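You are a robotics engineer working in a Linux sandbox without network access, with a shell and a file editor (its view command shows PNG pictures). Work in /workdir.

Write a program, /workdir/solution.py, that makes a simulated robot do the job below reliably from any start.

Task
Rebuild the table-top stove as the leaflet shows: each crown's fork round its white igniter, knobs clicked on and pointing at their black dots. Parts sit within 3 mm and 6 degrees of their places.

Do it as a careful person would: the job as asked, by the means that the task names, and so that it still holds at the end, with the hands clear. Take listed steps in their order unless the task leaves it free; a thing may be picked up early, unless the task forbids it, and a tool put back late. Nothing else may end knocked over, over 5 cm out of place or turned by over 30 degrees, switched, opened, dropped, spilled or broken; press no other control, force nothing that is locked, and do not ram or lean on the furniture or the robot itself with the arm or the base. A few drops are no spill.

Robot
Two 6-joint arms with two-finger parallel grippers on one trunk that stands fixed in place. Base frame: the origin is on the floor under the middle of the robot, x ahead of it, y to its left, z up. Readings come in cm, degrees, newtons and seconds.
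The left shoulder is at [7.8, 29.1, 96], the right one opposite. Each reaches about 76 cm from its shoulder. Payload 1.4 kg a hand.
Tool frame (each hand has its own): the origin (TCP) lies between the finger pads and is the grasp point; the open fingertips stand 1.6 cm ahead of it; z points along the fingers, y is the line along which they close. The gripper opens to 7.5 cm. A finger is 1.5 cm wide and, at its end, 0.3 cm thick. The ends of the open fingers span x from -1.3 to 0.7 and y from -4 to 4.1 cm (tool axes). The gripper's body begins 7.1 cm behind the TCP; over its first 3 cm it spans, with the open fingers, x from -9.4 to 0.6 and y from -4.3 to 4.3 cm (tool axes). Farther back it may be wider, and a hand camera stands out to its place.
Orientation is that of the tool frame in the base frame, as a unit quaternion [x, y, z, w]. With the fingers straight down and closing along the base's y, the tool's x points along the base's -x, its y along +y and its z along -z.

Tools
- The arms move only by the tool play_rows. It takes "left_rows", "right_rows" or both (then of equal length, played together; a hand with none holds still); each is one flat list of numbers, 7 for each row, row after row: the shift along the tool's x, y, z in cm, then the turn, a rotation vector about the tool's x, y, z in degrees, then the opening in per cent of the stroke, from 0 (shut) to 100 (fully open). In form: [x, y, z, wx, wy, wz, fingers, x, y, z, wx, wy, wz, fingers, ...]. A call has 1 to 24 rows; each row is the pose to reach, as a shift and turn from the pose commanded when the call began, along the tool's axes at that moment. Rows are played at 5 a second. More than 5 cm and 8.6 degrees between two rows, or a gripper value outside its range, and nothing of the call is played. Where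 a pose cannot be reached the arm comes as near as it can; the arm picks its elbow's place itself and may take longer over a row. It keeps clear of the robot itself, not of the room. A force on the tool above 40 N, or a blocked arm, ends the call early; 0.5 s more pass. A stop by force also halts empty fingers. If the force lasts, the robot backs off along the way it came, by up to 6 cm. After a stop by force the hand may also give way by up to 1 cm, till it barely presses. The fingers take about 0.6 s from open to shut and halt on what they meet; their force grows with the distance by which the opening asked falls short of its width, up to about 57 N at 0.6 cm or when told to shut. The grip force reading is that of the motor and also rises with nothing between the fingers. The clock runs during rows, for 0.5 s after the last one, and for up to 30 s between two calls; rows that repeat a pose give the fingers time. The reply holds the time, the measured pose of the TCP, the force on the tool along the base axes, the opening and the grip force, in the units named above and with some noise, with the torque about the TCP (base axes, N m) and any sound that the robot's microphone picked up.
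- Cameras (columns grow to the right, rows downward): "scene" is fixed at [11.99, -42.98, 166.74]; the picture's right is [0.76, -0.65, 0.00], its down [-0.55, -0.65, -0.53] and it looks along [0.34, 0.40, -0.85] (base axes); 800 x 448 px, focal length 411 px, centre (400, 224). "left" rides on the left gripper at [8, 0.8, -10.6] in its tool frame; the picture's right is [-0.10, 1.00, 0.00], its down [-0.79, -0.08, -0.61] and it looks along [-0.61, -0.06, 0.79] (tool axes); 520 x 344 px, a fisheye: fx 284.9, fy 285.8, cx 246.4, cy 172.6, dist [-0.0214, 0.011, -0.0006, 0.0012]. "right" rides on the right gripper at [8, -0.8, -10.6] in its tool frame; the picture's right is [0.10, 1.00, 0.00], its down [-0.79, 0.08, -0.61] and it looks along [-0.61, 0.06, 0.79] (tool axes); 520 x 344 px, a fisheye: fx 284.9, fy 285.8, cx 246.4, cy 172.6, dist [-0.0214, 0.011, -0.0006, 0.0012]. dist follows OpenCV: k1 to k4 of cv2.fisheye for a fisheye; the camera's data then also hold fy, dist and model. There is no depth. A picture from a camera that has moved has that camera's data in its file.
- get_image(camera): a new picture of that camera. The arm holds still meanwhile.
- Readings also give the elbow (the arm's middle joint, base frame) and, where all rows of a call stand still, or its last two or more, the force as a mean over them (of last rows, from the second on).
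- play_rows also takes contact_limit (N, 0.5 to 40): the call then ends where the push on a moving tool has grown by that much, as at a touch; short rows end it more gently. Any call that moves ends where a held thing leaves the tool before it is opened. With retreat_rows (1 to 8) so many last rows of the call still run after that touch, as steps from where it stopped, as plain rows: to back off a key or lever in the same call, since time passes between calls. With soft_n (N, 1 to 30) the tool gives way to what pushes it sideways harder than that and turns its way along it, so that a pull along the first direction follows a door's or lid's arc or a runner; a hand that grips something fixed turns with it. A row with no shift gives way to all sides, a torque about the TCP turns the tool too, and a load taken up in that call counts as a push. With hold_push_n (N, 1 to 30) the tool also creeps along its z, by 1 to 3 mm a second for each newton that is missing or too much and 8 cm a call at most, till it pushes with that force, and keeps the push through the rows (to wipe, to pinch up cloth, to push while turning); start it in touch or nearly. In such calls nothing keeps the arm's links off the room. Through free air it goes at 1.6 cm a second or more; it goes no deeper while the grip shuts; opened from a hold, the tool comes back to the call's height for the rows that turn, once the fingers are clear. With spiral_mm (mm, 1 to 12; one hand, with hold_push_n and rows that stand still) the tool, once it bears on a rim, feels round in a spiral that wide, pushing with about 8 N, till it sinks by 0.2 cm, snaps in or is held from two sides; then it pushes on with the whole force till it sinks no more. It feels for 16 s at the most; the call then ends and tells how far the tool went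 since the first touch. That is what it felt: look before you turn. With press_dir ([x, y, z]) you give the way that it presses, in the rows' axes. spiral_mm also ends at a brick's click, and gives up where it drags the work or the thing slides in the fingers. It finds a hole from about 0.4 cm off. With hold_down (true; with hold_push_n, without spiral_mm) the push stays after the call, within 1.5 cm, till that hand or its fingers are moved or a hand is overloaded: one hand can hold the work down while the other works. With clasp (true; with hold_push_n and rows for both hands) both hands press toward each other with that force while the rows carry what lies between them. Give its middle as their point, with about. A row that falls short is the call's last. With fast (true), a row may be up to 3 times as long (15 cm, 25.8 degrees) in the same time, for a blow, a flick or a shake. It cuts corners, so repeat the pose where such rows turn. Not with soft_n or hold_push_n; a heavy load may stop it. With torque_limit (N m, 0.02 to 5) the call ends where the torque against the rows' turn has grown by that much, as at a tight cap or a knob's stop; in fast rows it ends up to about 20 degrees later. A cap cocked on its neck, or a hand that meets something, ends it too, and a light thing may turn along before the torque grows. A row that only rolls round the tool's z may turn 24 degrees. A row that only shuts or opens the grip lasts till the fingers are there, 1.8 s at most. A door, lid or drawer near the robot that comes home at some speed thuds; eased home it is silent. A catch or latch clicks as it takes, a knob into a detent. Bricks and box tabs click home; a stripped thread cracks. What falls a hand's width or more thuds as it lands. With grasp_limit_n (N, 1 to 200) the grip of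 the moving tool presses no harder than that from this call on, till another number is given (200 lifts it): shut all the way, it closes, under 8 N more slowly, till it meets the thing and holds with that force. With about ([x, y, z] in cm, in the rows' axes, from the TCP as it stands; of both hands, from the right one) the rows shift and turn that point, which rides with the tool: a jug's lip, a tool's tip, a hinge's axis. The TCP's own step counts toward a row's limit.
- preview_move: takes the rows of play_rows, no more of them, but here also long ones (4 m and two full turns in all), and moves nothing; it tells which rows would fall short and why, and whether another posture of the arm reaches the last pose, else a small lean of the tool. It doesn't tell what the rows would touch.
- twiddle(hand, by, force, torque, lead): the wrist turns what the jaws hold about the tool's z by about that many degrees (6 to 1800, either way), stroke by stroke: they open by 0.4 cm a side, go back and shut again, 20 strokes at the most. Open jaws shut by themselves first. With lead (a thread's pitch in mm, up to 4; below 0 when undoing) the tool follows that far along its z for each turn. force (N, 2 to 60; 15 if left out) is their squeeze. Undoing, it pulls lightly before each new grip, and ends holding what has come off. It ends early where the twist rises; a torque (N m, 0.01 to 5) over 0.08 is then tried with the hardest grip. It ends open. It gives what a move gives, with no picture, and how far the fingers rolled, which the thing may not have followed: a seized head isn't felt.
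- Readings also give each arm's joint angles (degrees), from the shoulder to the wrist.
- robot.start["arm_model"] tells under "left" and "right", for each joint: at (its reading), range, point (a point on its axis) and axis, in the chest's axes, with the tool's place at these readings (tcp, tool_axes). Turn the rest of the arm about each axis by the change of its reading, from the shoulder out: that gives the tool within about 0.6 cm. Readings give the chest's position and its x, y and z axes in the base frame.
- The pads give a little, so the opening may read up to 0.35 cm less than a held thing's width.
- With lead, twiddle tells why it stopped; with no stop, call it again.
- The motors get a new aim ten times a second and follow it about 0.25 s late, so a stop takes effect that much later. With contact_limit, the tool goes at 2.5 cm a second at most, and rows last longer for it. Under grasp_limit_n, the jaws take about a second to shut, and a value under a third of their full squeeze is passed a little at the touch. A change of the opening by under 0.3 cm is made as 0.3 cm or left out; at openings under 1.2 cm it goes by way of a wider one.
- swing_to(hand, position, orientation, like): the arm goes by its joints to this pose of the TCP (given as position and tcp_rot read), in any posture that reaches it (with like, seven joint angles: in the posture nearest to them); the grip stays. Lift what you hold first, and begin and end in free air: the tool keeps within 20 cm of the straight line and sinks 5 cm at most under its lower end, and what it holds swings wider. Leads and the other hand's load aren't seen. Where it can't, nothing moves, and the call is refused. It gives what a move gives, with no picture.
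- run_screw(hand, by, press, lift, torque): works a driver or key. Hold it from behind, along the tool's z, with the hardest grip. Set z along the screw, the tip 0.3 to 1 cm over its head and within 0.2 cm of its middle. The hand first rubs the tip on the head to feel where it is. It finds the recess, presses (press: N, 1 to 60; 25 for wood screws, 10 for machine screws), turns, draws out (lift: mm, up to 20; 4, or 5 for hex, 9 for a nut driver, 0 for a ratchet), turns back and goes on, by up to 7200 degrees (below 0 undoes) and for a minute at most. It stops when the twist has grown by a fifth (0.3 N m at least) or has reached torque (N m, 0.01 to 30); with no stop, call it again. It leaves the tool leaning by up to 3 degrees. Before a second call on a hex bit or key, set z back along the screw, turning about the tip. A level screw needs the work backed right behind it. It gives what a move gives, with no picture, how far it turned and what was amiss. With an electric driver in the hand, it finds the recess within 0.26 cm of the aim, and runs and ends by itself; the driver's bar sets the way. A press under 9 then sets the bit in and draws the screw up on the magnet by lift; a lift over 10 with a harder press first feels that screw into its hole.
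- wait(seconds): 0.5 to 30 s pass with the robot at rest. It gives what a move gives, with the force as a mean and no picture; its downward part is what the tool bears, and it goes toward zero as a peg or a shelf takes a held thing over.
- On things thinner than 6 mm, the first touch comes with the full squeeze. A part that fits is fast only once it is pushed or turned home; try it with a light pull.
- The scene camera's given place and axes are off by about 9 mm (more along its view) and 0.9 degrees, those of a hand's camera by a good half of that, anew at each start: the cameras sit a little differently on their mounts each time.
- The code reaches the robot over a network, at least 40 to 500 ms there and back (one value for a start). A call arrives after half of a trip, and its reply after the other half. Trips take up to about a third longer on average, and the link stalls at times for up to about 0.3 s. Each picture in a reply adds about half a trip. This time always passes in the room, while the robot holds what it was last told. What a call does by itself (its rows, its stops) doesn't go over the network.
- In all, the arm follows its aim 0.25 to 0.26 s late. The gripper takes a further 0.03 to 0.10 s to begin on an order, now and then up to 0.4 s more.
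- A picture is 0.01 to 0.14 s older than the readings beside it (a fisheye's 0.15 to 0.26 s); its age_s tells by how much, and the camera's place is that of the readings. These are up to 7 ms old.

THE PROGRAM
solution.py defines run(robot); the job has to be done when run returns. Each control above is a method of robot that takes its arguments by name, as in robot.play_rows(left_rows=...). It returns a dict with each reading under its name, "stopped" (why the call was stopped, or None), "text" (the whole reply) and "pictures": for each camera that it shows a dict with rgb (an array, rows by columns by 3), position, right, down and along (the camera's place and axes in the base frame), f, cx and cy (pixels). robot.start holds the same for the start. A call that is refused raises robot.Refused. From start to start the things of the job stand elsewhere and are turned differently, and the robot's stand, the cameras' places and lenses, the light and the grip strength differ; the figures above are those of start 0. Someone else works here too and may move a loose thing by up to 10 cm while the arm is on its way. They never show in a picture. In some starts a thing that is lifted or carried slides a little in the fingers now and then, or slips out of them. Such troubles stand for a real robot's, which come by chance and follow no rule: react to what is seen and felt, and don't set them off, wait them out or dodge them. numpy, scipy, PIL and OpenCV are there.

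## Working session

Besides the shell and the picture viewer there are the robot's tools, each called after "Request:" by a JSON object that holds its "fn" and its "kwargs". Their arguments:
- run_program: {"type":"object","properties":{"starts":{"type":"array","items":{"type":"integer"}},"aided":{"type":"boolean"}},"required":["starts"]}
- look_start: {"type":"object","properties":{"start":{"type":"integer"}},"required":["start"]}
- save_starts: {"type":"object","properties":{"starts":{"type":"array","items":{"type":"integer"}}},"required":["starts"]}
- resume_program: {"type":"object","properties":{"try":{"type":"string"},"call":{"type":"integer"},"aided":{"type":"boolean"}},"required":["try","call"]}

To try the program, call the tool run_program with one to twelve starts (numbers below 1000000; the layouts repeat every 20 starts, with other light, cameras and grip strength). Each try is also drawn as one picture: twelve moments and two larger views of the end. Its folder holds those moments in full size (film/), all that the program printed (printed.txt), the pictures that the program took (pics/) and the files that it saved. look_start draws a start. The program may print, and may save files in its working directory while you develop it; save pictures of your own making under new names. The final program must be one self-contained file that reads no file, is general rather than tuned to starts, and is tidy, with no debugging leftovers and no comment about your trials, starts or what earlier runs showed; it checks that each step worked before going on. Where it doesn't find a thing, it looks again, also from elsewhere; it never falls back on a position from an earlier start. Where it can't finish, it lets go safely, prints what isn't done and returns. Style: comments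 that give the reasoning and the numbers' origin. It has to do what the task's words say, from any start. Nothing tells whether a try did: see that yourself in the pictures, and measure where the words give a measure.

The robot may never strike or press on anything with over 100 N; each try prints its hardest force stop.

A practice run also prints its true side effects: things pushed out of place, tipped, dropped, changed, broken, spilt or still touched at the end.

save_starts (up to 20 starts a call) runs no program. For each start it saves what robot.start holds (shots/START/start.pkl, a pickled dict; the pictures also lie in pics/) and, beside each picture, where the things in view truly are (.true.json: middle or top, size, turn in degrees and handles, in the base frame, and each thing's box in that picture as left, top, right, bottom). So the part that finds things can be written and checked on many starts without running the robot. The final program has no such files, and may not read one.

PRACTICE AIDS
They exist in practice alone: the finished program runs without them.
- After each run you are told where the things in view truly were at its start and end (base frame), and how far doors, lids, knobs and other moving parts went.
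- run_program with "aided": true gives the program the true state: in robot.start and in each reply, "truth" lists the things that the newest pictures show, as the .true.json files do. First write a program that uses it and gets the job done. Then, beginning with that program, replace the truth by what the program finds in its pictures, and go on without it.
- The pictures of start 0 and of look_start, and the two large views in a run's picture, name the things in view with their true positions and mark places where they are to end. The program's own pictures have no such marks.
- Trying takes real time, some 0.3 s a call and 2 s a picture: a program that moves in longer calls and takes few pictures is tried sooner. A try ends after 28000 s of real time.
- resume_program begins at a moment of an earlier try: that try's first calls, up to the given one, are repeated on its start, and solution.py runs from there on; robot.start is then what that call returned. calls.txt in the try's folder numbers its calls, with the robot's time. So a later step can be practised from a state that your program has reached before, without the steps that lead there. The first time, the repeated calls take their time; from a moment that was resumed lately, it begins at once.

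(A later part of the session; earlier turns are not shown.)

```bash
cd /workdir && cat src/20_vision.py
```

```text
# ----------------------------------------------------------------------------------------------
# Pictures, and fitting shapes to their edges.
# ----------------------------------------------------------------------------------------------

FAINT_STEP = 5.0  # grey levels per pixel: above the grain of the wood and of the cameras


class View:
    """A picture with its lens, and what is known of the camera's place."""

    def __init__(self, picture):
        self.image = picture['rgb'].astype(np.float32)
        self.focal = np.array([picture['f'], picture.get('fy', picture['f'])])
        self.centre = np.array([picture['cx'], picture['cy']])
        self.bend = picture.get('dist') if picture.get('model') == 'fisheye' else None
        axes = np.array([picture['right'], picture['down'], picture['along']]).T
        self.told = pose(picture['position'], Rotation.from_matrix(axes).as_matrix())
        self.room = None    # the stove's frame as seen from the camera
        self.blockers = []  # (shape, pose in the camera's frame) of what may hide a thing
        smooth = cv2.GaussianBlur(self.image, (0, 0), 0.8)
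        gy, gx = np.gradient(smooth, axis=(0, 1))
        tensor = np.stack([(gx * gx).sum(2), (gx * gy).sum(2), (gy * gy).sum(2)], axis=2)
        # Direction and strength of the edges; the strength levels off, so that faint edges count too.
        self.grain = tensor / (tensor[..., :1] + tensor[..., 2:] + FAINT_STEP ** 2)

    def without(self, parts):
        """The same view, with these parts not counted as hiding anything."""
        view, shapes = copy.copy(self), [part.shape for part in parts]
        view.blockers = [blocker for blocker in self.blockers if blocker[0] not in shapes]
        return view

    def pixels(self, points):
        """Where points in the camera's frame show."""
        x, z = points[..., :2], points[..., 2:]
        if self.bend is None:
            return x / np.maximum(z, 1e-3) * self.focal + self.centre
        r = norm(x)[..., None] + 1e-9
        t = np.arctan2(r, z)
        t = t * np.polyval([*self.bend[::-1], 1], np.minimum(t, 1.3) ** 2)
        return x * t / r * self.focal + self.centre

    def inside(self, uv, margin):
        size = np.array(self.image.shape[1::-1])
        return ((uv > margin) & (uv < size - 1 - margin)).all(-1)

    def sample(self, uv, image=None):
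        flat = uv.reshape(-1, uv.shape[-2], 2).astype(np.float32)
        image = self.image if image is None else image
        out = cv2.remap(image, flat[..., 0], flat[..., 1], cv2.INTER_LINEAR, borderMode=cv2.BORDER_REPLICATE)
        return out.reshape(uv.shape[:-1] + image.shape[2:])

    def free(self, points, but=None, grow=0.15):
        """Which points (camera's frame) are in the picture and not behind something."""
        free = self.inside(self.pixels(points), 4)
        for shape, T in self.blockers:
            if shape is not but and free.any():
                back = inverse(T)
                free[free] = ~shape.hides(back[:3, 3], carry(back, points[free]), grow)
        return free

    def visible_edges(self, shape, T):
        """The samples of a shape, at T in the camera's frame, that can be seen."""
        eye = inverse(T)[:3, 3]
        P, tangents = shape.edges(eye)
        keep = self.free(carry(T, P), but=shape)
        keep[keep] = ~shape.hides(eye, P[keep], -0.02)
        P, tangents = P[keep], tangents[keep]
        uv = self.pixels(carry(T, P))
        along = unit(self.pixels(carry(T, P + 0.01 * tangents)) - uv)
        return P, uv, along[:, ::-1] * (1, -1)

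    def colours(self, points):
        """The logarithms of red, green and blue at points (camera's frame), and which of them show."""
        return np.log(self.sample(self.pixels(points)) + 8), self.free(points)

    def ring_scores(self, area, z, templates, cell=0.2):
        """The places on a level plane where the edges run in circles, for each set of radii.

        area is (x from, x to, y from, y to). Gives lists of (score, x, y), the best first.
        """
        x, y = np.meshgrid(np.arange(*area[:2], 4 * cell), np.arange(*area[2:], 4 * cell), indexing='ij')
        points = carry(self.room, np.stack([x, y, np.full_like(x, z)], axis=2))
        free = self.free(points.reshape(-1, 3)).reshape(x.shape)
        rows, columns = np.indices((4 * x.shape[0] - 3, 4 * x.shape[1] - 3), np.float32) / 4
        uv, free = (cv2.remap(a.astype(np.float32), columns, rows, cv2.INTER_LINEAR) for a in (self.pixels(points), free))
        (ux, vx), (uy, vy) = (np.moveaxis(np.gradient(uv, axis=k), 2, 0) for k in (0, 1))
        xx, xy, yy = np.moveaxis(self.sample(uv, self.grain), 2, 0)
        a = xx * ux * ux + 2 * xy * ux * vx + yy * vx * vx
        b = xx * ux * uy + xy * (ux * vy + uy * vx) + yy * vx * vy
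        c = xx * uy * uy + 2 * xy * uy * vy + yy * vy * vy
        strength = (xx + yy) / (a + c + 1e-9) * (free > 0.9)
        found = []
        for radii in templates:
            half = int(1.15 * max(radii) / cell) + 3
            dx, dy = (np.indices((2 * half + 1,) * 2) - half) * cell
            ring = sum(np.exp(-0.5 * ((np.hypot(dx, dy) - r) / max(0.6 * cell, 0.05 * r)) ** 2) / r for r in radii)
            angle = 2 * np.arctan2(dy, dx)
            score = (cv2.filter2D((a - c) * strength, -1, ring * np.cos(angle), borderType=cv2.BORDER_CONSTANT)
                     + cv2.filter2D(2 * b * strength, -1, ring * np.sin(angle), borderType=cv2.BORDER_CONSTANT)) / ring.sum()
            i, j = np.nonzero((score == cv2.dilate(score, np.ones((15, 15)))) & (score > 0.15))
            found.append(sorted(zip(score[i, j], area[0] + i * cell, area[2] + j * cell), reverse=True))
        return found

    def steps_across(self, uv, normals, reach):
        """Colour steps on a line of +-reach pixels across each sample: offsets and heights."""
        s = np.arange(-reach - 2, reach + 2.01, 0.5)
        line = uv[:, None] + s[:, None] * normals[:, None]
        along = normals[:, None, ::-1] * (1, -1)
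        colours = sum(self.sample(line + k * along) for k in (-1.2, 0, 1.2)) / 3
        slope = gaussian_filter1d(colours, 1.3, axis=1, order=1) * 2
        g = norm(slope)
        before, here, after = g[:, 2:-4], g[:, 3:-3], g[:, 4:-2]
        peak = (here > before) & (here >= after)
        offset = s[3:-3] + 0.25 * (before - after) / np.minimum(before - 2 * here + after, -1e-6)
        best = np.argsort(-here * peak, axis=1)[:, :max(2, int(reach * 0.6))]
        rows = np.arange(len(uv))[:, None]
        return (offset * peak)[rows, best], (here * peak)[rows, best]


class Match:
    """What fit() found: the parameters, their covariance, and how well the edges bear them out."""

    def __init__(self, x, covariance, support, count, score):
        self.x, self.covariance, self.support, self.count, self.score = x, covariance, support, count, score


def gather(terms, x, reach):
    """Edge candidates near each visible sample, and how the samples move with the parameters."""
    J, offsets, weights, owners = [], [], [], []
    for i, (view, shape, place) in enumerate(terms):
        P, uv, normals = view.visible_edges(shape, place(x))
        if not len(P):
            continue
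        J.append(np.stack([((view.pixels(carry(place(x + d), P)) - uv) * normals).sum(1) / 1e-3
                           for d in np.eye(len(x)) * 1e-3], axis=1))
        offset, height = view.steps_across(uv, normals, reach)
        offsets.append(offset)
        weights.append(height ** 2 / (height ** 2 + FAINT_STEP ** 2))
        owners.append(np.full(len(P), i))
    return [np.concatenate(a) for a in (J, offsets, weights, owners)] if J else None


def settle(J, offsets, weights, pull, x, starts, widths):
    """Soft matching of samples to candidates, from several starts at once, each narrowed at its own rate."""
    d = starts - x
    for width in widths:
        miss = offsets - (d @ J.T)[..., None]
        near = weights * np.exp(-0.5 * (miss / width[:, None, None]) ** 2)
        total = near.sum(-1) + 0.25
        noise = 3 * np.maximum(width[:, None], 1.0) ** 2  # neighbouring samples err together
        H = (J.T * (near.sum(-1) / total / noise)[:, None]) @ J + pull
        g = ((near * offsets).sum(-1) / total / noise) @ J - pull @ x
        d = np.linalg.solve(H, g[..., None])[..., 0]
    score = np.log(total / 0.25).sum(1) - 0.5 * (((x + d) @ pull) * (x + d)).sum(1)
    best = score.argmax()
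    return x + d[best], H[best], near[best].max(-1), score[best]


def fit(terms, prior, reach=8, tries=12):
    """Fits parameters x, zero but for the prior (covariance or deviations), to edges in pictures.

    Each term is (view, shape, place), where place(x) is the shape's pose in the camera's frame.
    """
    prior = np.diag(np.square(prior)) if np.ndim(prior) == 1 else prior
    pull = np.linalg.inv(prior)
    x = np.zeros(len(pull))
    for wide in (True, False, False):
        found = gather(terms, x, reach if wide else 3)
        if found is None:
            return Match(x, prior, np.zeros(len(terms)), np.zeros(len(terms)), 0.0)
        J, offsets, weights, owners = found
        starts, widths = x[None], np.array([[1.0], [0.8], [0.7], [0.7]])
        if wide:
            starts = np.random.default_rng(0).standard_normal((tries, len(x))) @ np.linalg.cholesky(prior).T
            starts *= np.minimum(1, 0.5 * reach / (np.sqrt(((starts @ J.T) ** 2).mean(1, keepdims=True)) + 1e-9))
            starts[0] = 0
            # A wide match reaches far, but is drawn off by shadows beside faint edges.
            widths = np.geomspace(np.geomspace(max(reach / 3.5, 1.0), 1.2, tries), 0.8, 10)
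        x, H, near, score = settle(J, offsets, weights, pull, x, starts, widths)
    count = np.bincount(owners, minlength=len(terms))
    support = np.bincount(owners, near, len(terms)) / np.maximum(count, 1)
    return Match(x, np.linalg.inv(H), support, count, score)
```

```bash
cd /workdir && cat src/25_parts.py src/30_arm.py
```

```text
# ----------------------------------------------------------------------------------------------
# The kinds of part, and finding them in a picture.
# ----------------------------------------------------------------------------------------------

class Kind:
    """What the parts of one kind share; the subclasses hold the figures for each family.

    tips is the height over the part's foot at which the fingers end, seat the x and z of its foot
    when it is home, and entries the heights over the seat at which it can catch on something.
    weight (N) is reckoned from how far the arm sags under it.
    """

    period = 360      # the turn about its axis after which a part looks the same; 0 for any turn
    fork = 0.0        # how far something stands out beyond the radius
    inset = 0.0       # how far from the axis, towards the hand, the fingers take it
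    skews = (0,)      # angles by which the closing fingers may have to swing it into line
    approach = 0.8    # gap between the part and each open finger
    least = 0.55      # share of its edges that a picture has to bear out
    stray = 0.0       # how far from its axis the search for circles may put it

    def __init__(self, name, radius, rings, shape):
        self.name, self.radius, self.rings, self.shape = name, radius, rings, shape
        self.width = 2 * radius  # between the fingers
        self.body = Shape()
        self.body.lathe(0, 0, [(radius, 0), (radius, self.ring_height)], ())
        # A part that has fallen on its head counts as a kind of its own.
        self.proper, self.rest = self, np.eye(4)
        other = self.overturned = copy.copy(self)
        other.name, other.rest = f'overturned {name}', pose((0, 0, self.height), turn(x=180))
        other.shape = Posed(shape, other.rest)

    def home(self, station):
        return upright(self.seat[0], station, self.seat[1])

    def skin(self, eye):
        """Points on the part that show its own colour to an eye at this place."""
        facing = bearing(eye) + np.linspace(-65, 65, 9)
        return np.array([self.radius * level(a) + (0, 0, share * self.height) for a in facing for share in (0.2, 0.85)]
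                        + [0.78 * self.radius * level(a) + (0, 0, self.height) for a in range(0, 360, 30)])

    def centred(self, view, place):
        """The place near this one at which the part's skin shows most of its own colour."""
        T = view.room @ place
        shifts = np.array([(x, y, 0) for x in np.arange(-8, 9) for y in np.arange(-8, 9)]) * self.stray / 8
        points = shifts[:, None] + self.skin(inverse(T)[:3, 3])
        colours, shows = view.colours(carry(T, points.reshape(-1, 3)))
        value = colours @ self.colour
        value = np.where(shows, value, np.median(value)).reshape(len(shifts), -1).mean(1)
        return place @ pose(shifts[np.argmax(value - 0.01 * norm(shifts))])

    def tint(self, view, T):
        """The part's colour over that of its surroundings, as logarithms, or None if either is hidden."""
        own, shows = view.colours(carry(T, self.skin(inverse(T)[:3, 3])))
        around, clear = view.colours(carry(T, [(self.radius + 1.8) * level(a) for a in range(0, 360, 15)]))
        return np.median(own[shows], 0) - np.median(around[clear], 0) if min(shows.sum(), clear.sum()) >= 4 else None

    def best_turn(self, view, T):
        """The turn about the part's axis at which its fork, mark or bars show, and how plainly they do."""
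        yaws = np.arange(0, self.period, 3.0)
        points = np.vstack([carry(upright(0, 0, 0, yaw) @ self.rest, self.marker()) for yaw in yaws])
        colours, shows = view.colours(carry(T, points))
        shows &= ~self.body.hides(inverse(T)[:3, 3], points, 0)
        if not shows.any():
            return 0.0, 0.0
        value = colours @ self.marker_colour
        # A turn that hides the marker scores 0, and so wins if the marker shows nowhere.
        score = (np.clip(value - np.median(value[shows]) - 0.12, -0.15, 0.5) * shows).reshape(len(yaws), -1).mean(1)
        best = gaussian_filter1d(score, 1.0, mode='wrap').argmax()
        return yaws[best], score[best]

    def upside_down(self, view, T):
        return False

    def grip(self, heading, tilt, skew=0):
        """The tool's pose in the part's frame for taking it with this heading and tilt."""
        axes = leaning(heading + skew, tilt)
        # Upright pads take a part by their middle, those at 45 degrees right over their lowest corner.
        back = self.inset + 0.7 * max(0.0, 1 - tilt / 45)
        return pose((0, 0, self.tips) - back * level(heading) - axes @ FINGER_CORNER, axes)

    def grip_cost(self, heading):
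        """The cost of taking it with this heading in its own frame."""
        return 0.0


class Crown(Kind):
    height, ring_height, fork, tips, weight = CROWN_HEIGHT, CROWN_HEIGHT, 1.3, 0.5, 0.8
    seat, entries = (BURNER_X, PLATE_TOP), (1.53, 0.78)  # the igniter comes first, then the boss
    marker_colour = (1, 0, -1)  # brass is yellower than wood
    tipping = 120               # it balances on its edge at 105 to 112 degrees

    def marker(self):
        return np.array([(-self.radius - x, y, 0.3) for x in (0.35, 0.65, 0.95) for y in (-0.55, 0.55)])

    def upside_down(self, view, T):
        """Its slots lie in the upper half of its wall, and make that half 2 to 8 times as uneven as the other."""
        arc = np.array([self.radius * level(a) for a in bearing(inverse(T)[:3, 3]) + np.arange(-50, 51, 2)])
        uneven = []
        for z in (0.45, 1.15):
            colours, shows = view.colours(carry(T, arc + (0, 0, z)))
            ripple = np.abs(colours[:, 0] - gaussian_filter1d(colours[:, 0], 3))
            uneven.append(0.01 + np.median(ripple * shows))
        return uneven[0] > 1.5 * uneven[1]

    def grip_cost(self, heading):
        # At 90 degrees a finger would close on the fork. To be tipped over, it needs the fork towards the hand.
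        aside = abs(wrap(heading, 180 if self.proper is self else 360))
        return 0.0 if aside < 40 else 2.0 if aside < 50 else np.inf

    def coloured(self, red, green, blue):
        return red - blue > 0.25 and red - green < 0.4


class Disc(Kind):
    height, ring_height, period, tips, weight = 1.2, 1.0, 0, 0.22, 0.6
    seat, entries = (BURNER_X, PLATE_TOP + CROWN_HEIGHT - SPIGOT), (SPIGOT,)
    least = 0.63   # so plain a shape is easily mimicked
    tipping = 106  # it balances on its edge at 95 degrees

    def __init__(self, name, radius, spigot):
        super().__init__(name, radius, (radius,), disc_shape(radius, spigot))
        self.spigot = Posed(spigot_shape(spigot), self.overturned.rest)

    def upside_down(self, view, T):
        """A spigot shows half of its edges or more; the shine on a disc's top mimics 0.4 at most."""
        terms = [(view, shape, lambda x: T @ step(x)) for shape in (self.overturned.shape, self.spigot)]
        match = fit(terms, (0.5, 0.5, 0.1, 1, 1, 0.01), 8, 16)
        return match.count[1] > 20 and match.support[1] > 0.45

    def skin(self, eye):
        return np.array([share * self.radius * level(a) + (0, 0, 1.1) for a in range(0, 360, 30) for share in (0.3, 0.7)])

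    def coloured(self, red, green, blue):
        return green < -0.35 and red - blue < 0.15 or red - blue < -0.15


class Support(Kind):
    height, ring_height, period, inset, tips, approach, weight = 4.2, 0.71, 90, 4.8, 2.6, 1.2, 2.2
    skews = (0, -15, 15, -30, 30)
    seat, entries = (BURNER_X, 0.0), (PLATE_TOP,)
    stray, colour, marker_colour = 2.8, (0, -1, 0), (0, -0.5, 0)  # black all over

    def __init__(self, *figures):
        super().__init__(*figures)
        self.width = 0.6  # it is taken by one of its four bars

    def marker(self):
        return np.array([r * level(a) + (0, 0, 3.75) for r in (3, 4, 5, 5.7) for a in (45, 135, 225, 315)])

    def grip_cost(self, heading):
        return 0.0 if abs(wrap(heading - 45, 90)) < 1 else np.inf

    def skin(self, eye):
        return np.array([5.75 * level(a) + (0, 0, 0.4) for a in range(0, 360, 10)])

    def coloured(self, red, green, blue):
        return green < -0.7


class Knob(Kind):
    height, ring_height, tips, weight = 2.4, 2.34, 0.8, 0.1
    seat, entries = (SPINDLE_X, 0.18), (1.18,)
    stray, colour, marker_colour = 2.0, (1, -1, 0), (0, 1, 0)  # red, with a white mark

    def marker(self):
        return np.array([(x, 0, 2.475) for x in (0.5, 0.75, 1.0, 1.25)])

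    def coloured(self, red, green, blue):
        return red - green > 0.4


SIZES = ('large', 'medium', 'small')
CROWNS = [Crown(f'{size} crown', radius, (radius, hole), crown_shape(radius, hole))
          for size, radius, hole in zip(SIZES, CROWN_RADII, (1.57, 1.21, 0.855))]
DISCS = [Disc(f'{size} disc', radius, spigot)
         for size, radius, spigot in zip(SIZES, (2.925, 2.478, 2.03), (1.52, 1.17, 0.81))]
SUPPORT = Support('pan support', 6.1, (5.4, 6.1), support_shape())
KNOB = Knob('knob', 1.745, (1.615,), knob_shape())
KINDS = [*CROWNS, *DISCS, SUPPORT, KNOB]
PART_SEEN = 0.38  # share of a part's edges: a right fit finds 0.46 or more, one on bare wood 0.35 at most
TABLE = (-29, 33, -48, 48)  # the table's top round the stove, with a few cm to spare


class Part:
    """A part at a pose in the stove's frame, and how well a picture bore that out."""

    def __init__(self, kind, place):
        self.kind, self.place = kind, place
        self.shape = copy.copy(kind.shape)  # its own, so that it is not taken to hide itself
        self.support, self.shown, self.distance, self.turn_seen = 1.0, 1.0, 0.0, True

    def at(self, place):
        part = copy.copy(self)
        part.place = place
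        return part

    def level(self):
        return upright(*self.place[:3, 3], yaw_of(self.place))

    def apart(self, other):
        return norm(self.place[:2, 3] - other.place[:2, 3])

    def overlaps(self, other):
        return self.apart(other) < 0.8 * (self.kind.radius + other.kind.radius)

    def misfit(self, target):
        """How far it is off a pose: sideways, in height, in lean and in turn."""
        off, period = inverse(target) @ self.place, self.kind.period
        return norm(off[:2, 3]), off[2, 3], lean_of(off), wrap(yaw_of(off), period) if period else 0.0

    def learn(self, new):
        """Takes over what a later look tells, unless that was from much farther away."""
        if 0.75 * new.distance < self.distance or new.turn_seen > self.turn_seen:
            # Of the turns that look the same it keeps the nearest, as a planned grip is tied to it.
            turned = new.misfit(self.level())[3] if new.turn_seen >= self.turn_seen else 0.0
            self.place = upright(*new.place[:3, 3], yaw_of(self.place) + turned)
            self.distance, self.turn_seen = new.distance, self.turn_seen or new.turn_seen
            if new.kind is not self.kind:
                self.kind, self.shape = new.kind, new.shape


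def refine(view, part, prior, reach, tries=40):
    """The part as fitted near its pose. prior is over shifts and turns along the part's own axes."""
    T = view.room @ part.place
    match = fit([(view, part.shape, lambda x: T @ step(x))], prior, reach, tries)
    part = part.at(part.place @ step(match.x))
    part.support, part.distance = match.support[0], norm(T[:3, 3])
    part.shown = view.free(carry(T @ step(match.x), part.shape.points[::2]), but=part.shape).mean()
    return part


def aligned(view, part):
    """The part as fitted at the turn at which its marker shows."""
    if part.kind.period:
        yaw, plain = part.kind.best_turn(view, view.room @ part.place)
        part = refine(view, part.at(part.place @ upright(0, 0, 0, yaw)), (0.2, 0.2, 0.1, 0.3, 0.3, 2), 4, 12)
        part.turn_seen = plain > 0.08
    return part


def standing(view, kind, place):
    """The part that stands near this pose, at any turn and either way up, or None if the colours there are wrong."""
    tint = kind.tint(view, view.room @ place)
    if tint is None or not kind.coloured(*tint):
        return None
    prior = (0.4, 0.4, 0.1, 0.3, 0.3, 0.01)
    part = refine(view, Part(kind, place), prior, 6, 16)
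    if part.support > PART_SEEN and kind.upside_down(view, view.room @ part.place):
        part = refine(view, Part(kind.overturned, upright(*part.place[:2, 3], place[2, 3])), prior, 8, 16)
    return aligned(view, part)


def detect(view, z=-STOVE_HEIGHT, area=TABLE, kinds=KINDS):
    """All parts that a picture shows standing at this height, near and steeply enough to tell their sizes apart."""
    eye, found = inverse(view.room)[:3, 3], []
    farthest = min(52, (eye[2] - z) / np.sin(np.radians(20)))
    for ring_height in {kind.ring_height for kind in kinds}:
        family = [kind for kind in kinds if kind.ring_height == ring_height]
        for kind, spots in zip(family, view.ring_scores(area, z + ring_height, [kind.rings for kind in family])):
            near = [upright(x, y, z) for _, x, y in spots if norm(eye - (x, y, z)) < farthest]
            near = near[:14] + [kind.centred(view, place) for place in near[:6] if kind.stray]
            found += [standing(view, kind, place) for place in near]
    parts = []
    for part in sorted((p for p in found if p and p.support > p.kind.least and p.shown > 0.5),
                       key=lambda p: -p.support - (p.kind is SUPPORT)):
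        if not any(part.overlaps(other) for other in parts):
            parts.append(part)
    return parts


# ----------------------------------------------------------------------------------------------
# An arm: its soft joints, its camera, and what the pictures teach about its errors.
# ----------------------------------------------------------------------------------------------

STIFFNESS = np.array([80, 80, 80, 10, 10, 10])             # N m per radian, measured by pressing
FRICTION = np.array([0.14, 0.45, 0.45, 0.25, 0.17, 0.25])  # degrees by which a joint trails its aim
STROKE = 7.5
ROW_SHIFT, ROW_TURN = 3.5, 7.0                             # well under what a row may take
BLOCKED = np.array([3, 3, 3, 6, 6, 6])                     # degrees of lag, twice the most in free air
STAND = (17, 88)                                           # front and top of the robot's stand, by preview_move
HAND = hand_points(STROKE)

# What stands between the joint readings and the fingers' pose in the stove's frame: the stove's
# x, y, z and yaw, each joint's offset, the hand's offset, and a rest that changes from pose to pose.
UNKNOWNS = np.array([60, 0, 78.75, 0, 0, 0, 0, 0, 0, 0, 0.2, 0, -0.35, 0, 0, 0, 0, 0, 0, 0, 0, 0])
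DOUBTS = np.array([8, 10, 1, 5, 2, 2, 2, 2, 2, 2, 0.4, 0.4, 0.4, 1.5, 1.5, 1.5, 0.12, 0.12, 0.12, 0.3, 0.3, 0.3])
STOVE_SEEN = 0.46  # share of the stove's edges: a right fit finds 0.5 to 0.8, a wrong one about 0.3


class Setback(Exception):
    """A step did not work out; the message says what was seen or felt."""


class Arm:
    def __init__(self, robot, name):
        self.robot, self.name, self.side = robot, name, 1 if name == 'left' else -1
        self.read(robot.start)
        self.aim, self.adrift = self.q, True  # the commanded joint angles; whether they are only guessed
        self.sag, self.winding, self.opening = np.zeros(6), np.zeros(6), 100.0
        self.unknowns, self.covariance = UNKNOWNS.astype(float), np.diag(DOUBTS ** 2)
        self.held = self.taken = None  # a Part, its place in the tool's frame; its place there at the grasp
        self.clicked = False           # whether a click was heard since the grasp
        self.oriented = False          # whether it knows where the stove stands
        self.mishaps = []              # the tool's poses at setbacks
        self.mount, self.mount_seen = None, -1.0  # the camera's pose in the tool's frame; how well that is borne out
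        self.fit_mount(View(robot.start['pictures'][name]))

    def read(self, reply):
        name = self.name
        self.told = pose(reply[f'{name}_position'], Rotation.from_quat(reply[f'{name}_tcp_rot']).as_matrix())
        self.width = reply[f'{name}_width']
        # The angles come rounded to 0.1 degrees; the position, read to 0.1 mm, sharpens them.
        q = np.delete(reply[f'{name}_joint angles'], 2)
        J, miss = jacobian(self.side, q)[:3], unstep(inverse(forward(self.side, q)) @ self.told)[:3]
        self.q = q + J.T @ np.linalg.solve(J @ J.T + 0.02 * np.eye(3), miss)

    def tool(self, q=None, change=0.0):
        """The fingers' true pose in the stove's frame, now or at other joint readings."""
        u = self.unknowns + change
        return inverse(upright(*u[:4])) @ forward(self.side, (self.q if q is None else q) + u[4:10]) @ step(u[10:16] + u[16:])

    def turret(self):
        """The place of its first joint in the stove's frame."""
        return carry(inverse(upright(*self.unknowns[:4])), turret(self.side))

    def solve(self, goals):
        """Joint readings for poses in the stove's frame, the reach left over, and the margin to the joints' ends.

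        Nearness to the robot's stand counts as such a margin too, at 3 degrees for a cm.
        """
        u = self.unknowns
        tools = upright(*u[:4]) @ goals @ inverse(step(u[10:16] + u[16:]))
        q, spare = joints_for(self.side, tools)
        q = q - u[4:10]
        clear = ((carry(tools, HAND[0])[..., ::2] - STAND).max(-1) - HAND[1]).min(-1)
        return q, spare, np.minimum(np.minimum(q - LOWEST, HIGHEST - q).min(-1), 3 * clear)

    def reaches(self, goal):
        _, spare, margin = self.solve(goal)
        return spare > 0.25 and margin > 1.5

    def joints(self, goal):
        if not self.reaches(goal):
            raise Setback(f'the {self.name} arm cannot reach {goal[:3, 3].round(1)}')
        return self.solve(goal)[0]

    # Moving

    def play(self, path):
        """Takes the aim through these joint angles, with rows in between where a step is too long."""
        aims = [self.aim]
        for q in np.clip(path, LOWEST + 0.5, HIGHEST - 0.5):
            aims += list(np.linspace(aims[-1], q, 2 + int(self.rows_between(aims[-1], q) / 1.15))[1:])
        for rows in np.array_split(aims[1:], -(-len(aims[1:]) // 24)):
            back, before = inverse(forward(self.side, self.aim)), self.q
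            numbers = [float(x) for q in rows for x in (*unstep(back @ forward(self.side, q)), self.opening)]
            try:
                reply = self.robot.play_rows(**{f'{self.name}_rows': numbers})
            except self.robot.Refused as refusal:
                raise Setback(f'a move was refused: {refusal}')
            self.read(reply)
            self.forget(norm(self.q - before))
            self.aim = rows[-1]
            self.clicked |= any(sound in reply['text'] for sound in ('snap', 'click'))
            if reply['stopped'] or 'out of reach' in reply['text']:
                self.aim, self.winding, self.adrift = self.q, np.zeros(6), True
                raise Setback(f"the {self.name} arm did not get there: {reply['stopped'] or 'out of reach'}")

    def rows_between(self, a, b):
        change = unstep(inverse(forward(self.side, a)) @ forward(self.side, b))
        return max(norm(change[:3]) / ROW_SHIFT, norm(change[3:]) / ROW_TURN)

    def rows_along(self, curve, pace):
        """Shares of the way along curve(0..1) for rows at an even speed, easing in and out."""
        s = np.linspace(0, 1, 25)
        q = [curve(share) for share in s]
        length = np.cumsum([0] + [self.rows_between(a, b) + 1e-6 for a, b in zip(q, q[1:])]) / pace
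        ease = [0.25, 0.6] if length[-1] < 5 else [0.15, 0.3, 0.5, 0.75]
        speeds = np.r_[ease, np.ones(max(0, int(np.ceil(length[-1] - 2 * sum(ease))))), ease[::-1]]
        return np.interp(np.cumsum(speeds) / speeds.sum() * length[-1], length, s)

    def swing(self, q):
        """Goes to joint angles in free air. Unlike rows, this sets the aim outright."""
        T = forward(self.side, q)
        try:
            self.read(self.robot.swing_to(hand=self.name, position=T[:3, 3].tolist(), like=np.insert(q, 2, 0).tolist(),
                                          orientation=Rotation.from_matrix(T[:3, :3]).as_quat().tolist()))
        except self.robot.Refused as refusal:
            raise Setback(f'a swing was refused: {refusal}')
        self.aim, self.adrift = q, False

    def wound(self, q, forces):
        """By how much each joint's aim has to lead it to put forces (N, stove's axes) on the held part."""
        J = jacobian(self.side, q)
        levers = np.degrees(J[:3].T) + np.cross(J[3:].T, self.held.place[:3, 3])
        return np.degrees(np.asarray(forces, float) @ self.tool(q)[:3, :3] @ levers.T / 100 / STIFFNESS)

    def follow(self, curve, pace=1.0, free=True):
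        """Moves along a curve of joint readings, aiming beyond it by what friction, load and sag hold back."""
        first, last = self.aim - curve(0.0), self.sag + FRICTION * np.tanh((curve(1.0) - curve(0.5)) / 0.1)
        if self.held:
            last += self.wound(curve(1.0), (0, 0, self.held.kind.weight))
        self.winding = np.zeros(6)
        self.play([curve(s) + first + (last - first) * min(1.0, 3 * s) for s in self.rows_along(curve, pace)])
        if free:
            lag = self.aim - self.q - last
            if (np.abs(lag) > BLOCKED).any():
                self.play([self.q + self.sag])
                raise Setback(f'something holds the {self.name} arm back')
            self.sag = np.clip(self.sag + 0.4 * np.clip(lag, -1, 1), -1.2, 1.2)

    def move(self, goal, tolerance=None, upward=0.4, pace=0.4, free=True):
        """Moves the fingers straight to a pose, then corrects till they are read within tolerance of it."""
        start, q = self.tool(), self.joints(goal)
        twist = unstep(inverse(start) @ goal)
        self.follow(lambda s: self.solve(start @ step(s * twist))[0], pace, free)
        for _ in range(3 if tolerance else 0):
            miss = self.tool()[:3, 3] - goal[:3, 3]
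            if norm(miss * (1, 1, upward)) < tolerance:
                break
            self.play([self.aim + np.clip(q - self.q, -1.5, 1.5)])

    def press(self, forces):
        """Pushes with each of these forces in turn (N, stove's axes), on top of the aim without a push.

        Offsetting the aim along the push would make the soft arm skid, so each joint is wound up
        by just the torque that the force asks of it.
        """
        windings = self.wound(self.q, forces)
        slack, self.winding = self.aim - self.winding, windings[-1]
        self.play(slack + windings)

    def fingers(self, width):
        opening = float(np.clip(100 * width / STROKE, 0, 100))
        if opening != self.opening:
            self.opening = opening
            self.play([self.aim, self.aim])

    def grips(self, kind):
        """Whether the opening is that of this kind of part; the pads give by up to 0.35 cm."""
        return self.opening == 0 and -0.5 < self.width - kind.width < 0.25

    # Looking

    def fit_mount(self, view):
        """Finds the camera's place on the hand from the outlines of the open fingers."""
        outlines, told = finger_outlines(self.width), inverse(view.told) @ self.told
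        # Their long edges run side by side and are easily mixed up, so it begins from several guesses.
        for guess in itertools.product((0, -0.6, 0.6), (0, -0.6, 0.6), (0, -1.2, 1.2)):
            if self.mount_seen < 0.8:  # a right fit finds 0.7 to 0.9 of the edges, a wrong one about 0.5
                back = pose(guess) @ told
                match = fit([(view, outlines, lambda x: step(x) @ back)], (0.6,) * 3 + (0.5,) * 3, 20, 90)
                if match.support[0] > self.mount_seen:
                    self.mount, self.mount_seen = inverse(step(match.x) @ back), match.support[0]

    def forget(self, travel):
        """Lets the pose-bound rest of the errors fade as the joints travel (degrees)."""
        keep = np.r_[np.ones(16), np.full(6, np.exp(-travel / 30 - 0.05))]
        drift = (1 - keep[-1] ** 2) * np.r_[np.full(4, 0.02), np.full(6, 0.05), np.zeros(6), DOUBTS[16:]] ** 2
        self.unknowns *= keep
        self.covariance = self.covariance * np.outer(keep, keep) + np.diag(drift)

    def doubt(self):
        """The covariance of the tool's pose along its own axes, and the gain from there to the unknowns."""
        back = inverse(self.tool())
        H = np.stack([unstep(back @ self.tool(change=d)) for d in np.eye(len(UNKNOWNS)) * 0.01], axis=1) / 0.01
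        spread = H @ self.covariance @ H.T
        return spread, self.covariance @ H.T @ np.linalg.inv(spread)

    def believe(self, tool):
        """Changes the unknowns in the likeliest way that puts the tool at this pose."""
        for _ in range(3):
            self.unknowns += self.doubt()[1] @ unstep(inverse(self.tool()) @ tool)

    def dress(self, view, tool, things):
        """Tells a view where it was taken from and what stands in it."""
        hand = inverse(self.mount)
        view.room = hand @ inverse(tool)
        view.blockers = [(hand_shape(self.width), hand), (STOVE, view.room), (LEAFLET, view.room)]
        view.blockers += [(part.shape, view.room @ part.place) for part in things]
        if self.held:
            view.blockers.append((self.held.shape, hand @ self.held.place))

    def fit_stove(self, view, tool, things, prior, reach, tries):
        self.dress(view, tool, things)
        return fit([(view, STOVE, lambda x: inverse(tool @ step(x) @ self.mount))], prior, reach, tries)

    def find_stove(self, view, things):
        """Looks for the burner plates all over the table, and takes the pose that fits the stove best."""
        def improve(tool, station):
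            # The plate's place in the picture is known, the turn about it is not.
            pivot = inverse(tool) @ upright(BURNER_X, station, 0)
            H = np.stack([unstep(pivot @ step(d) @ inverse(pivot)) for d in np.diag((0.8, 0.8, 1, 3, 3, 4))], axis=1)
            match = self.fit_stove(view, tool, things, H @ H.T, 22, 32)
            return match.support[0] * min(1, match.count[0] / 400), tool @ step(match.x), station

        tool = self.tool()
        self.dress(view, tool, [])
        view.blockers = view.blockers[:1]
        plates = view.ring_scores((-22, 28, -36, 36), PLATE_TOP, [(4.9, 5.3, 5.7)])[0][:6]
        found = [improve(upright(BURNER_X, station, 0, yaw) @ pose((-x, -y, 0)) @ tool, station)
                 for (_, x, y), station, yaw in itertools.product(plates, STATIONS, (-4, 4))]
        for count in (6, 3):
            found = [improve(*guess[1:]) for guess in sorted(found, key=lambda guess: -guess[0])[:count]]
        support, tool, _ = max(found, key=lambda guess: guess[0], default=(0, None, 0))
        self.oriented = support > STOVE_SEEN and self.mount_seen > 0.6
        if self.oriented:
            self.covariance[:4, :4] += np.diag(DOUBTS[:4] ** 2)
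            self.believe(tool)

    def fix(self, view, things):
        """Learns the hand's pose from the stove in a picture, if enough of it shows."""
        for widen, reach, tries in ((1, 10, 24), (3, 30, 100)):
            spread, gain = self.doubt()
            match = self.fit_stove(view, self.tool(), things, widen ** 2 * spread, reach, tries)
            if match.count[0] > 110 and match.support[0] > STOVE_SEEN:
                self.believe(self.tool() @ step(match.x))
                self.covariance += gain @ (match.covariance - spread) @ gain.T
                break
        if match.count[0] > 300 and match.support[0] < 0.8 * STOVE_SEEN:
            self.oriented = False
            raise Setback('the stove is not where it was')
        self.dress(view, self.tool(), things)

    def hold(self, part, place):
        self.held, self.taken, self.clicked = part.at(place), place, False

    def fit_load(self, view):
        """Finds how the held part sits in the fingers. Tells whether it could."""
        def near(place, prior, reach, tries):
            # Between two flat pads a part can slide along them and turn, but hardly move across them.
            along = unit(np.cross((0, 1, 0), place[:3, 2]))
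            pads = pose((0, 0, 0.5), np.c_[along, (0, 1, 0), np.cross(along, (0, 1, 0))])
            rest = inverse(pads) @ place
            match = fit([(view, self.held.shape, lambda x: inverse(self.mount) @ pads @ step(x) @ rest)], prior, reach, tries)
            return match.support[0], pads @ step(match.x) @ rest

        # A dark part hardly stands out from the fingers and glare can drown a knob's mark, so the pose
        # at the grasp counts till a slide, and after that a spin as well, fits plainly better.
        # A part slides by its weight, downwards; along the line of sight the picture tells little.
        firm, taken = (0.06, 0.07, 0.08, 0.6, 1.2, 1.8), self.taken
        support, place = near(taken, firm, 6, 8)
        for spin in (0.3, 7):
            if support < 0.72:
                other, moved = near(near(taken, (0.15, 0.1, 0.5, 1, 8, spin), 24, 80)[1], firm, 6, 8)
                if other > max(support + 0.08, 0.5):
                    support, place, self.taken = other, moved, moved
        self.held.place, self.held.support = place, support
        return support > 0.35

    def picture(self):
        """A picture is a quarter of a second old when it comes, so the arm has to have come to rest before."""
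        self.read(self.robot.wait(seconds=0.5))
        return View(self.robot.get_image(camera=self.name)['pictures'][self.name])
```

```bash
cd /workdir && cat src/40_plan.py
```

```text
# ----------------------------------------------------------------------------------------------
# Planning. The burners lie so far out that the fingers have to tilt forward to reach them, and a
# part must be taken with the tilt and the side that its seat will ask for. Where that can't be
# done as the part lies, it is first set down elsewhere or turned, or passed to the other arm.
# ----------------------------------------------------------------------------------------------

HEADINGS, TILTS = np.arange(0, 360, 15), np.r_[0:40:5, 40:66:2]
HOVER = 4.5    # over a grip: the fingers then clear every part, and the camera sees the part well
REGRASP = 5.0  # the cost of setting a part down on the way
SPOTS = ([(x, y) for x in (-20, -17) for y in range(-28, 29, 4)]
         + [(x, y) for x in (-12, -6, 0) for y in (-35, -30, -26, 26, 30, 35)])  # where parts may be set down
TABLE_TOP = (-24, 30, -42, 42)


class Obstacles:
    """All that stands on the table, as upright blocks with round corners."""

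    def __init__(self, parts):
        # x, y, half length, half width, corner radius, top: the table, the stove and the leaflet.
        # The leaflet stands up to 2.5 cm to one side of the stove's middle, and slides at a light touch.
        blocks = [(20, 0, 43, 200, 5, -STOVE_HEIGHT), (-0.15, 0, 10.3, 20.9, 0.5, 0), (24, 0, 10, 22, 2, 24)]
        for y in STATIONS:
            blocks += [(BURNER_X, y, 0, 0, 5.33, PLATE_TOP), (SPINDLE_X, y, 0, 0, 0.3, 1.36)]
        for part in parts:
            x, y, z = part.place[:3, 3]
            blocks.append((x, y, 0, 0, part.kind.radius, z + part.kind.height))
            if part.kind.fork:
                blocks.append((*carry(part.place, (-part.kind.radius - 0.6, 0, 0))[:2], 0, 0, 0.9, z + 0.5))
        self.blocks = np.array(blocks)

    def gaps(self, points):
        """The distances from points (..., 3) to each block."""
        b = self.blocks
        aside = norm(np.maximum(np.abs(points[..., None, :2] - b[:, :2]) - b[:, 2:4], 0)) - b[:, 4]
        above = points[..., None, 2] - b[:, 5]
        return np.where((aside > 0) & (above > 0), np.hypot(aside, above), np.maximum(aside, above))

    def round_hand(self, tools, width, floor=-np.inf):
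        """The room round the hand at these poses. The fingers may come near what is lower than floor."""
        points, radii = hand_points(width)
        gaps = self.gaps(carry(tools, points)) - radii[:, None]
        return np.where((radii[:, None] == 0) & (self.blocks[:, 5] < floor), np.inf, gaps).min((-1, -2))

    def round_part(self, kind, place):
        """The room beside a part that stands at this pose, whatever its turn."""
        higher = self.blocks[:, 5] > place[2, 3] + 0.1
        return self.gaps(place[:3, 3] - (0, 0, 50))[higher].min() - kind.radius - kind.fork

    def round_load(self, part, tools):
        """The room under a held part with the hand at these poses."""
        rim = carry(part.place, [r * (part.kind.radius + part.kind.fork) * level(a) for a in range(0, 360, 30) for r in (0.5, 1)])
        return self.gaps(carry(tools, rim)).min((-1, -2))


def grip_costs(arm, kind, place, obstacles, grips):
    """How awkward it is for this arm to hold a part at this pose with each grip; inf if it can't."""
    tools = place @ grips
    (q, spare, margin), (_, spare_over, margin_over) = arm.solve(tools), arm.solve(shifted(tools, (0, 0, HOVER)))
    spare, margin = np.minimum(spare, spare_over), np.minimum(margin, margin_over)
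    can = (spare > 0.45) & (margin > 4)
    room = np.zeros(can.shape)
    room[can] = obstacles.round_hand(tools[can], kind.width + 2 * kind.approach, place[2, 3] + 0.6)
    # A stretched arm leaves no play for a part that has slid, and a tilted hand sees it only flatly.
    tilt = 180 - np.degrees(np.arccos(np.clip(tools[..., 2, 2], -1, 1)))
    cost = (1.5 * np.maximum(0, 2.5 - spare) + 0.1 * np.maximum(0, 15 - margin) + 4 * np.maximum(0, 1.6 - room)
            + (tilt / 35) ** 2 + 0.8 * np.maximum(0, tilt - 52) + (q[..., 5] / 110) ** 2 + (q[..., 0] / 45) ** 2)
    for mishap in arm.mishaps:  # what went wrong once is better tried another way
        alike = (tools[..., :3, :3] * mishap[:3, :3]).sum((-1, -2)) > 1 + 2 * np.cos(np.radians(12))
        cost += 2.5 * (alike & (norm(tools[..., :2, 3] - mishap[:2, 3]) < 3))
    return np.where(can & (room > 0.35), cost, np.inf)


def spots_for(part, obstacles, wanted=2.0):
    """Places on the table to set this part down, its own among them, each with a cost. wanted is the room round it."""
    spots = []
    for x, y in [part.place[:2, 3], *SPOTS]:
        spot = upright(x, y, -STOVE_HEIGHT)
        room = obstacles.round_part(part.kind, spot)
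        edge = min(x - TABLE_TOP[0], TABLE_TOP[1] - x, y - TABLE_TOP[2], TABLE_TOP[3] - y) - part.kind.radius
        if room > 0.5 and edge > 0:
            spots.append((spot, 0.04 * norm(spot[:2, 3] - part.place[:2, 3]) + max(0, wanted - room) + 0.3 * max(0, 1.5 * wanted - edge) ** 1.5))
    return spots


def tippings(part, arm, obstacles, tilts):
    """Where to let go of an overturned part, pitched past its edge, so that it falls on its foot.

    Gives the cost and the tool's pose for each of these tilts of the grip.
    """
    kind, (points, radii) = part.kind, hand_points(part.kind.width)

    def release(heading, tilt):
        axes = leaning(heading, tilt - kind.tipping)
        # As low as the back of the hand allows; the part falls towards the hand, by most of its radius.
        height = max(kind.radius + 0.6, 1.3 - ((points - FINGER_CORNER) @ axes[2] - radii).min())
        return pose((0, 0, height) - 0.7 * kind.radius * level(heading) - axes @ FINGER_CORNER, axes)

    releases = np.array([[release(heading, tilt) for tilt in tilts] for heading in HEADINGS])
    spots = spots_for(part, obstacles, 5.0) or [(part.level(), np.inf)]
    costs = np.vstack([grip_costs(arm, kind, spot, obstacles, releases) + cost for spot, cost in spots])
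    return costs.min(0), np.vstack([spot @ releases for spot, _ in spots])[costs.argmin(0), np.arange(len(tilts))]


class Plan:
    """The next move of a part: which arm takes it how, and where it goes."""

    def __init__(self, cost, part, arm, heading, tilt, skew, target, final):
        self.cost, self.part, self.arm, self.tilt, self.target, self.final = cost, part, arm, tilt, target, final
        self.taking, self.holding = part.kind.grip(heading, tilt, skew), part.kind.grip(heading, tilt)


def plan_for(part, home, arms, obstacles):
    """The cheapest way to bring a part home, or else onto its foot, with one stop on the way at most. Or None."""
    kind, count = part.kind, len(HEADINGS)
    grips = np.array([[[kind.grip(heading, tilt, skew) for tilt in TILTS] for heading in HEADINGS] for skew in kind.skews])
    sides = np.array([kind.grip_cost(heading) for heading in HEADINGS])[:, None]
    turned = (np.arange(count)[:, None] + np.arange(count)) % count

    def costs(place):
        """Indexed by arm, by the part's turn from this pose, by heading and by tilt."""
        return np.array([grip_costs(arm, kind, place, obstacles, grips[0])[turned] for arm in arms])

    def cheapest(total, target, final):
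        a, k, h, t = np.unravel_index(total.argmin(), total.shape)
        return Plan(total.min(), part, arms[a], HEADINGS[h], TILTS[t], kind.skews[takes[a, :, h, t].argmin()],
                    target @ upright(0, 0, 0, HEADINGS[k]), final)

    takes = np.array([grip_costs(arm, kind, part.level(), obstacles, grips) for arm in arms])
    takes += np.abs(kind.skews)[:, None, None] / 6 + sides
    take = takes.min(1, keepdims=True)
    if kind.proper is kind:
        seat = 2 * costs(home)  # the seat asks for more care than the table
        seat[:, HEADINGS % (kind.period or 1) != 0] = np.inf
    else:
        seat = np.array([tippings(part, arm, obstacles, TILTS)[0] for arm in arms])[:, None, None]
        seat[..., TILTS > 52] = np.inf  # from lower still, the camera can't tell how far off the part is
    plans = [cheapest(take + seat, home, True)]
    if plans[0].cost > seat.min() + REGRASP:
        for spot, cost in spots_for(part, obstacles):
            stop = costs(spot)
            onward = (stop + sides + seat.min(1, keepdims=True)).min((0, 2, 3))
            plans.append(cheapest(take + 0.5 * stop + (onward + cost + REGRASP)[:, None, None], spot, False))
    best = min(plans, key=lambda plan: plan.cost)
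    return best if np.isfinite(best.cost) else None
```

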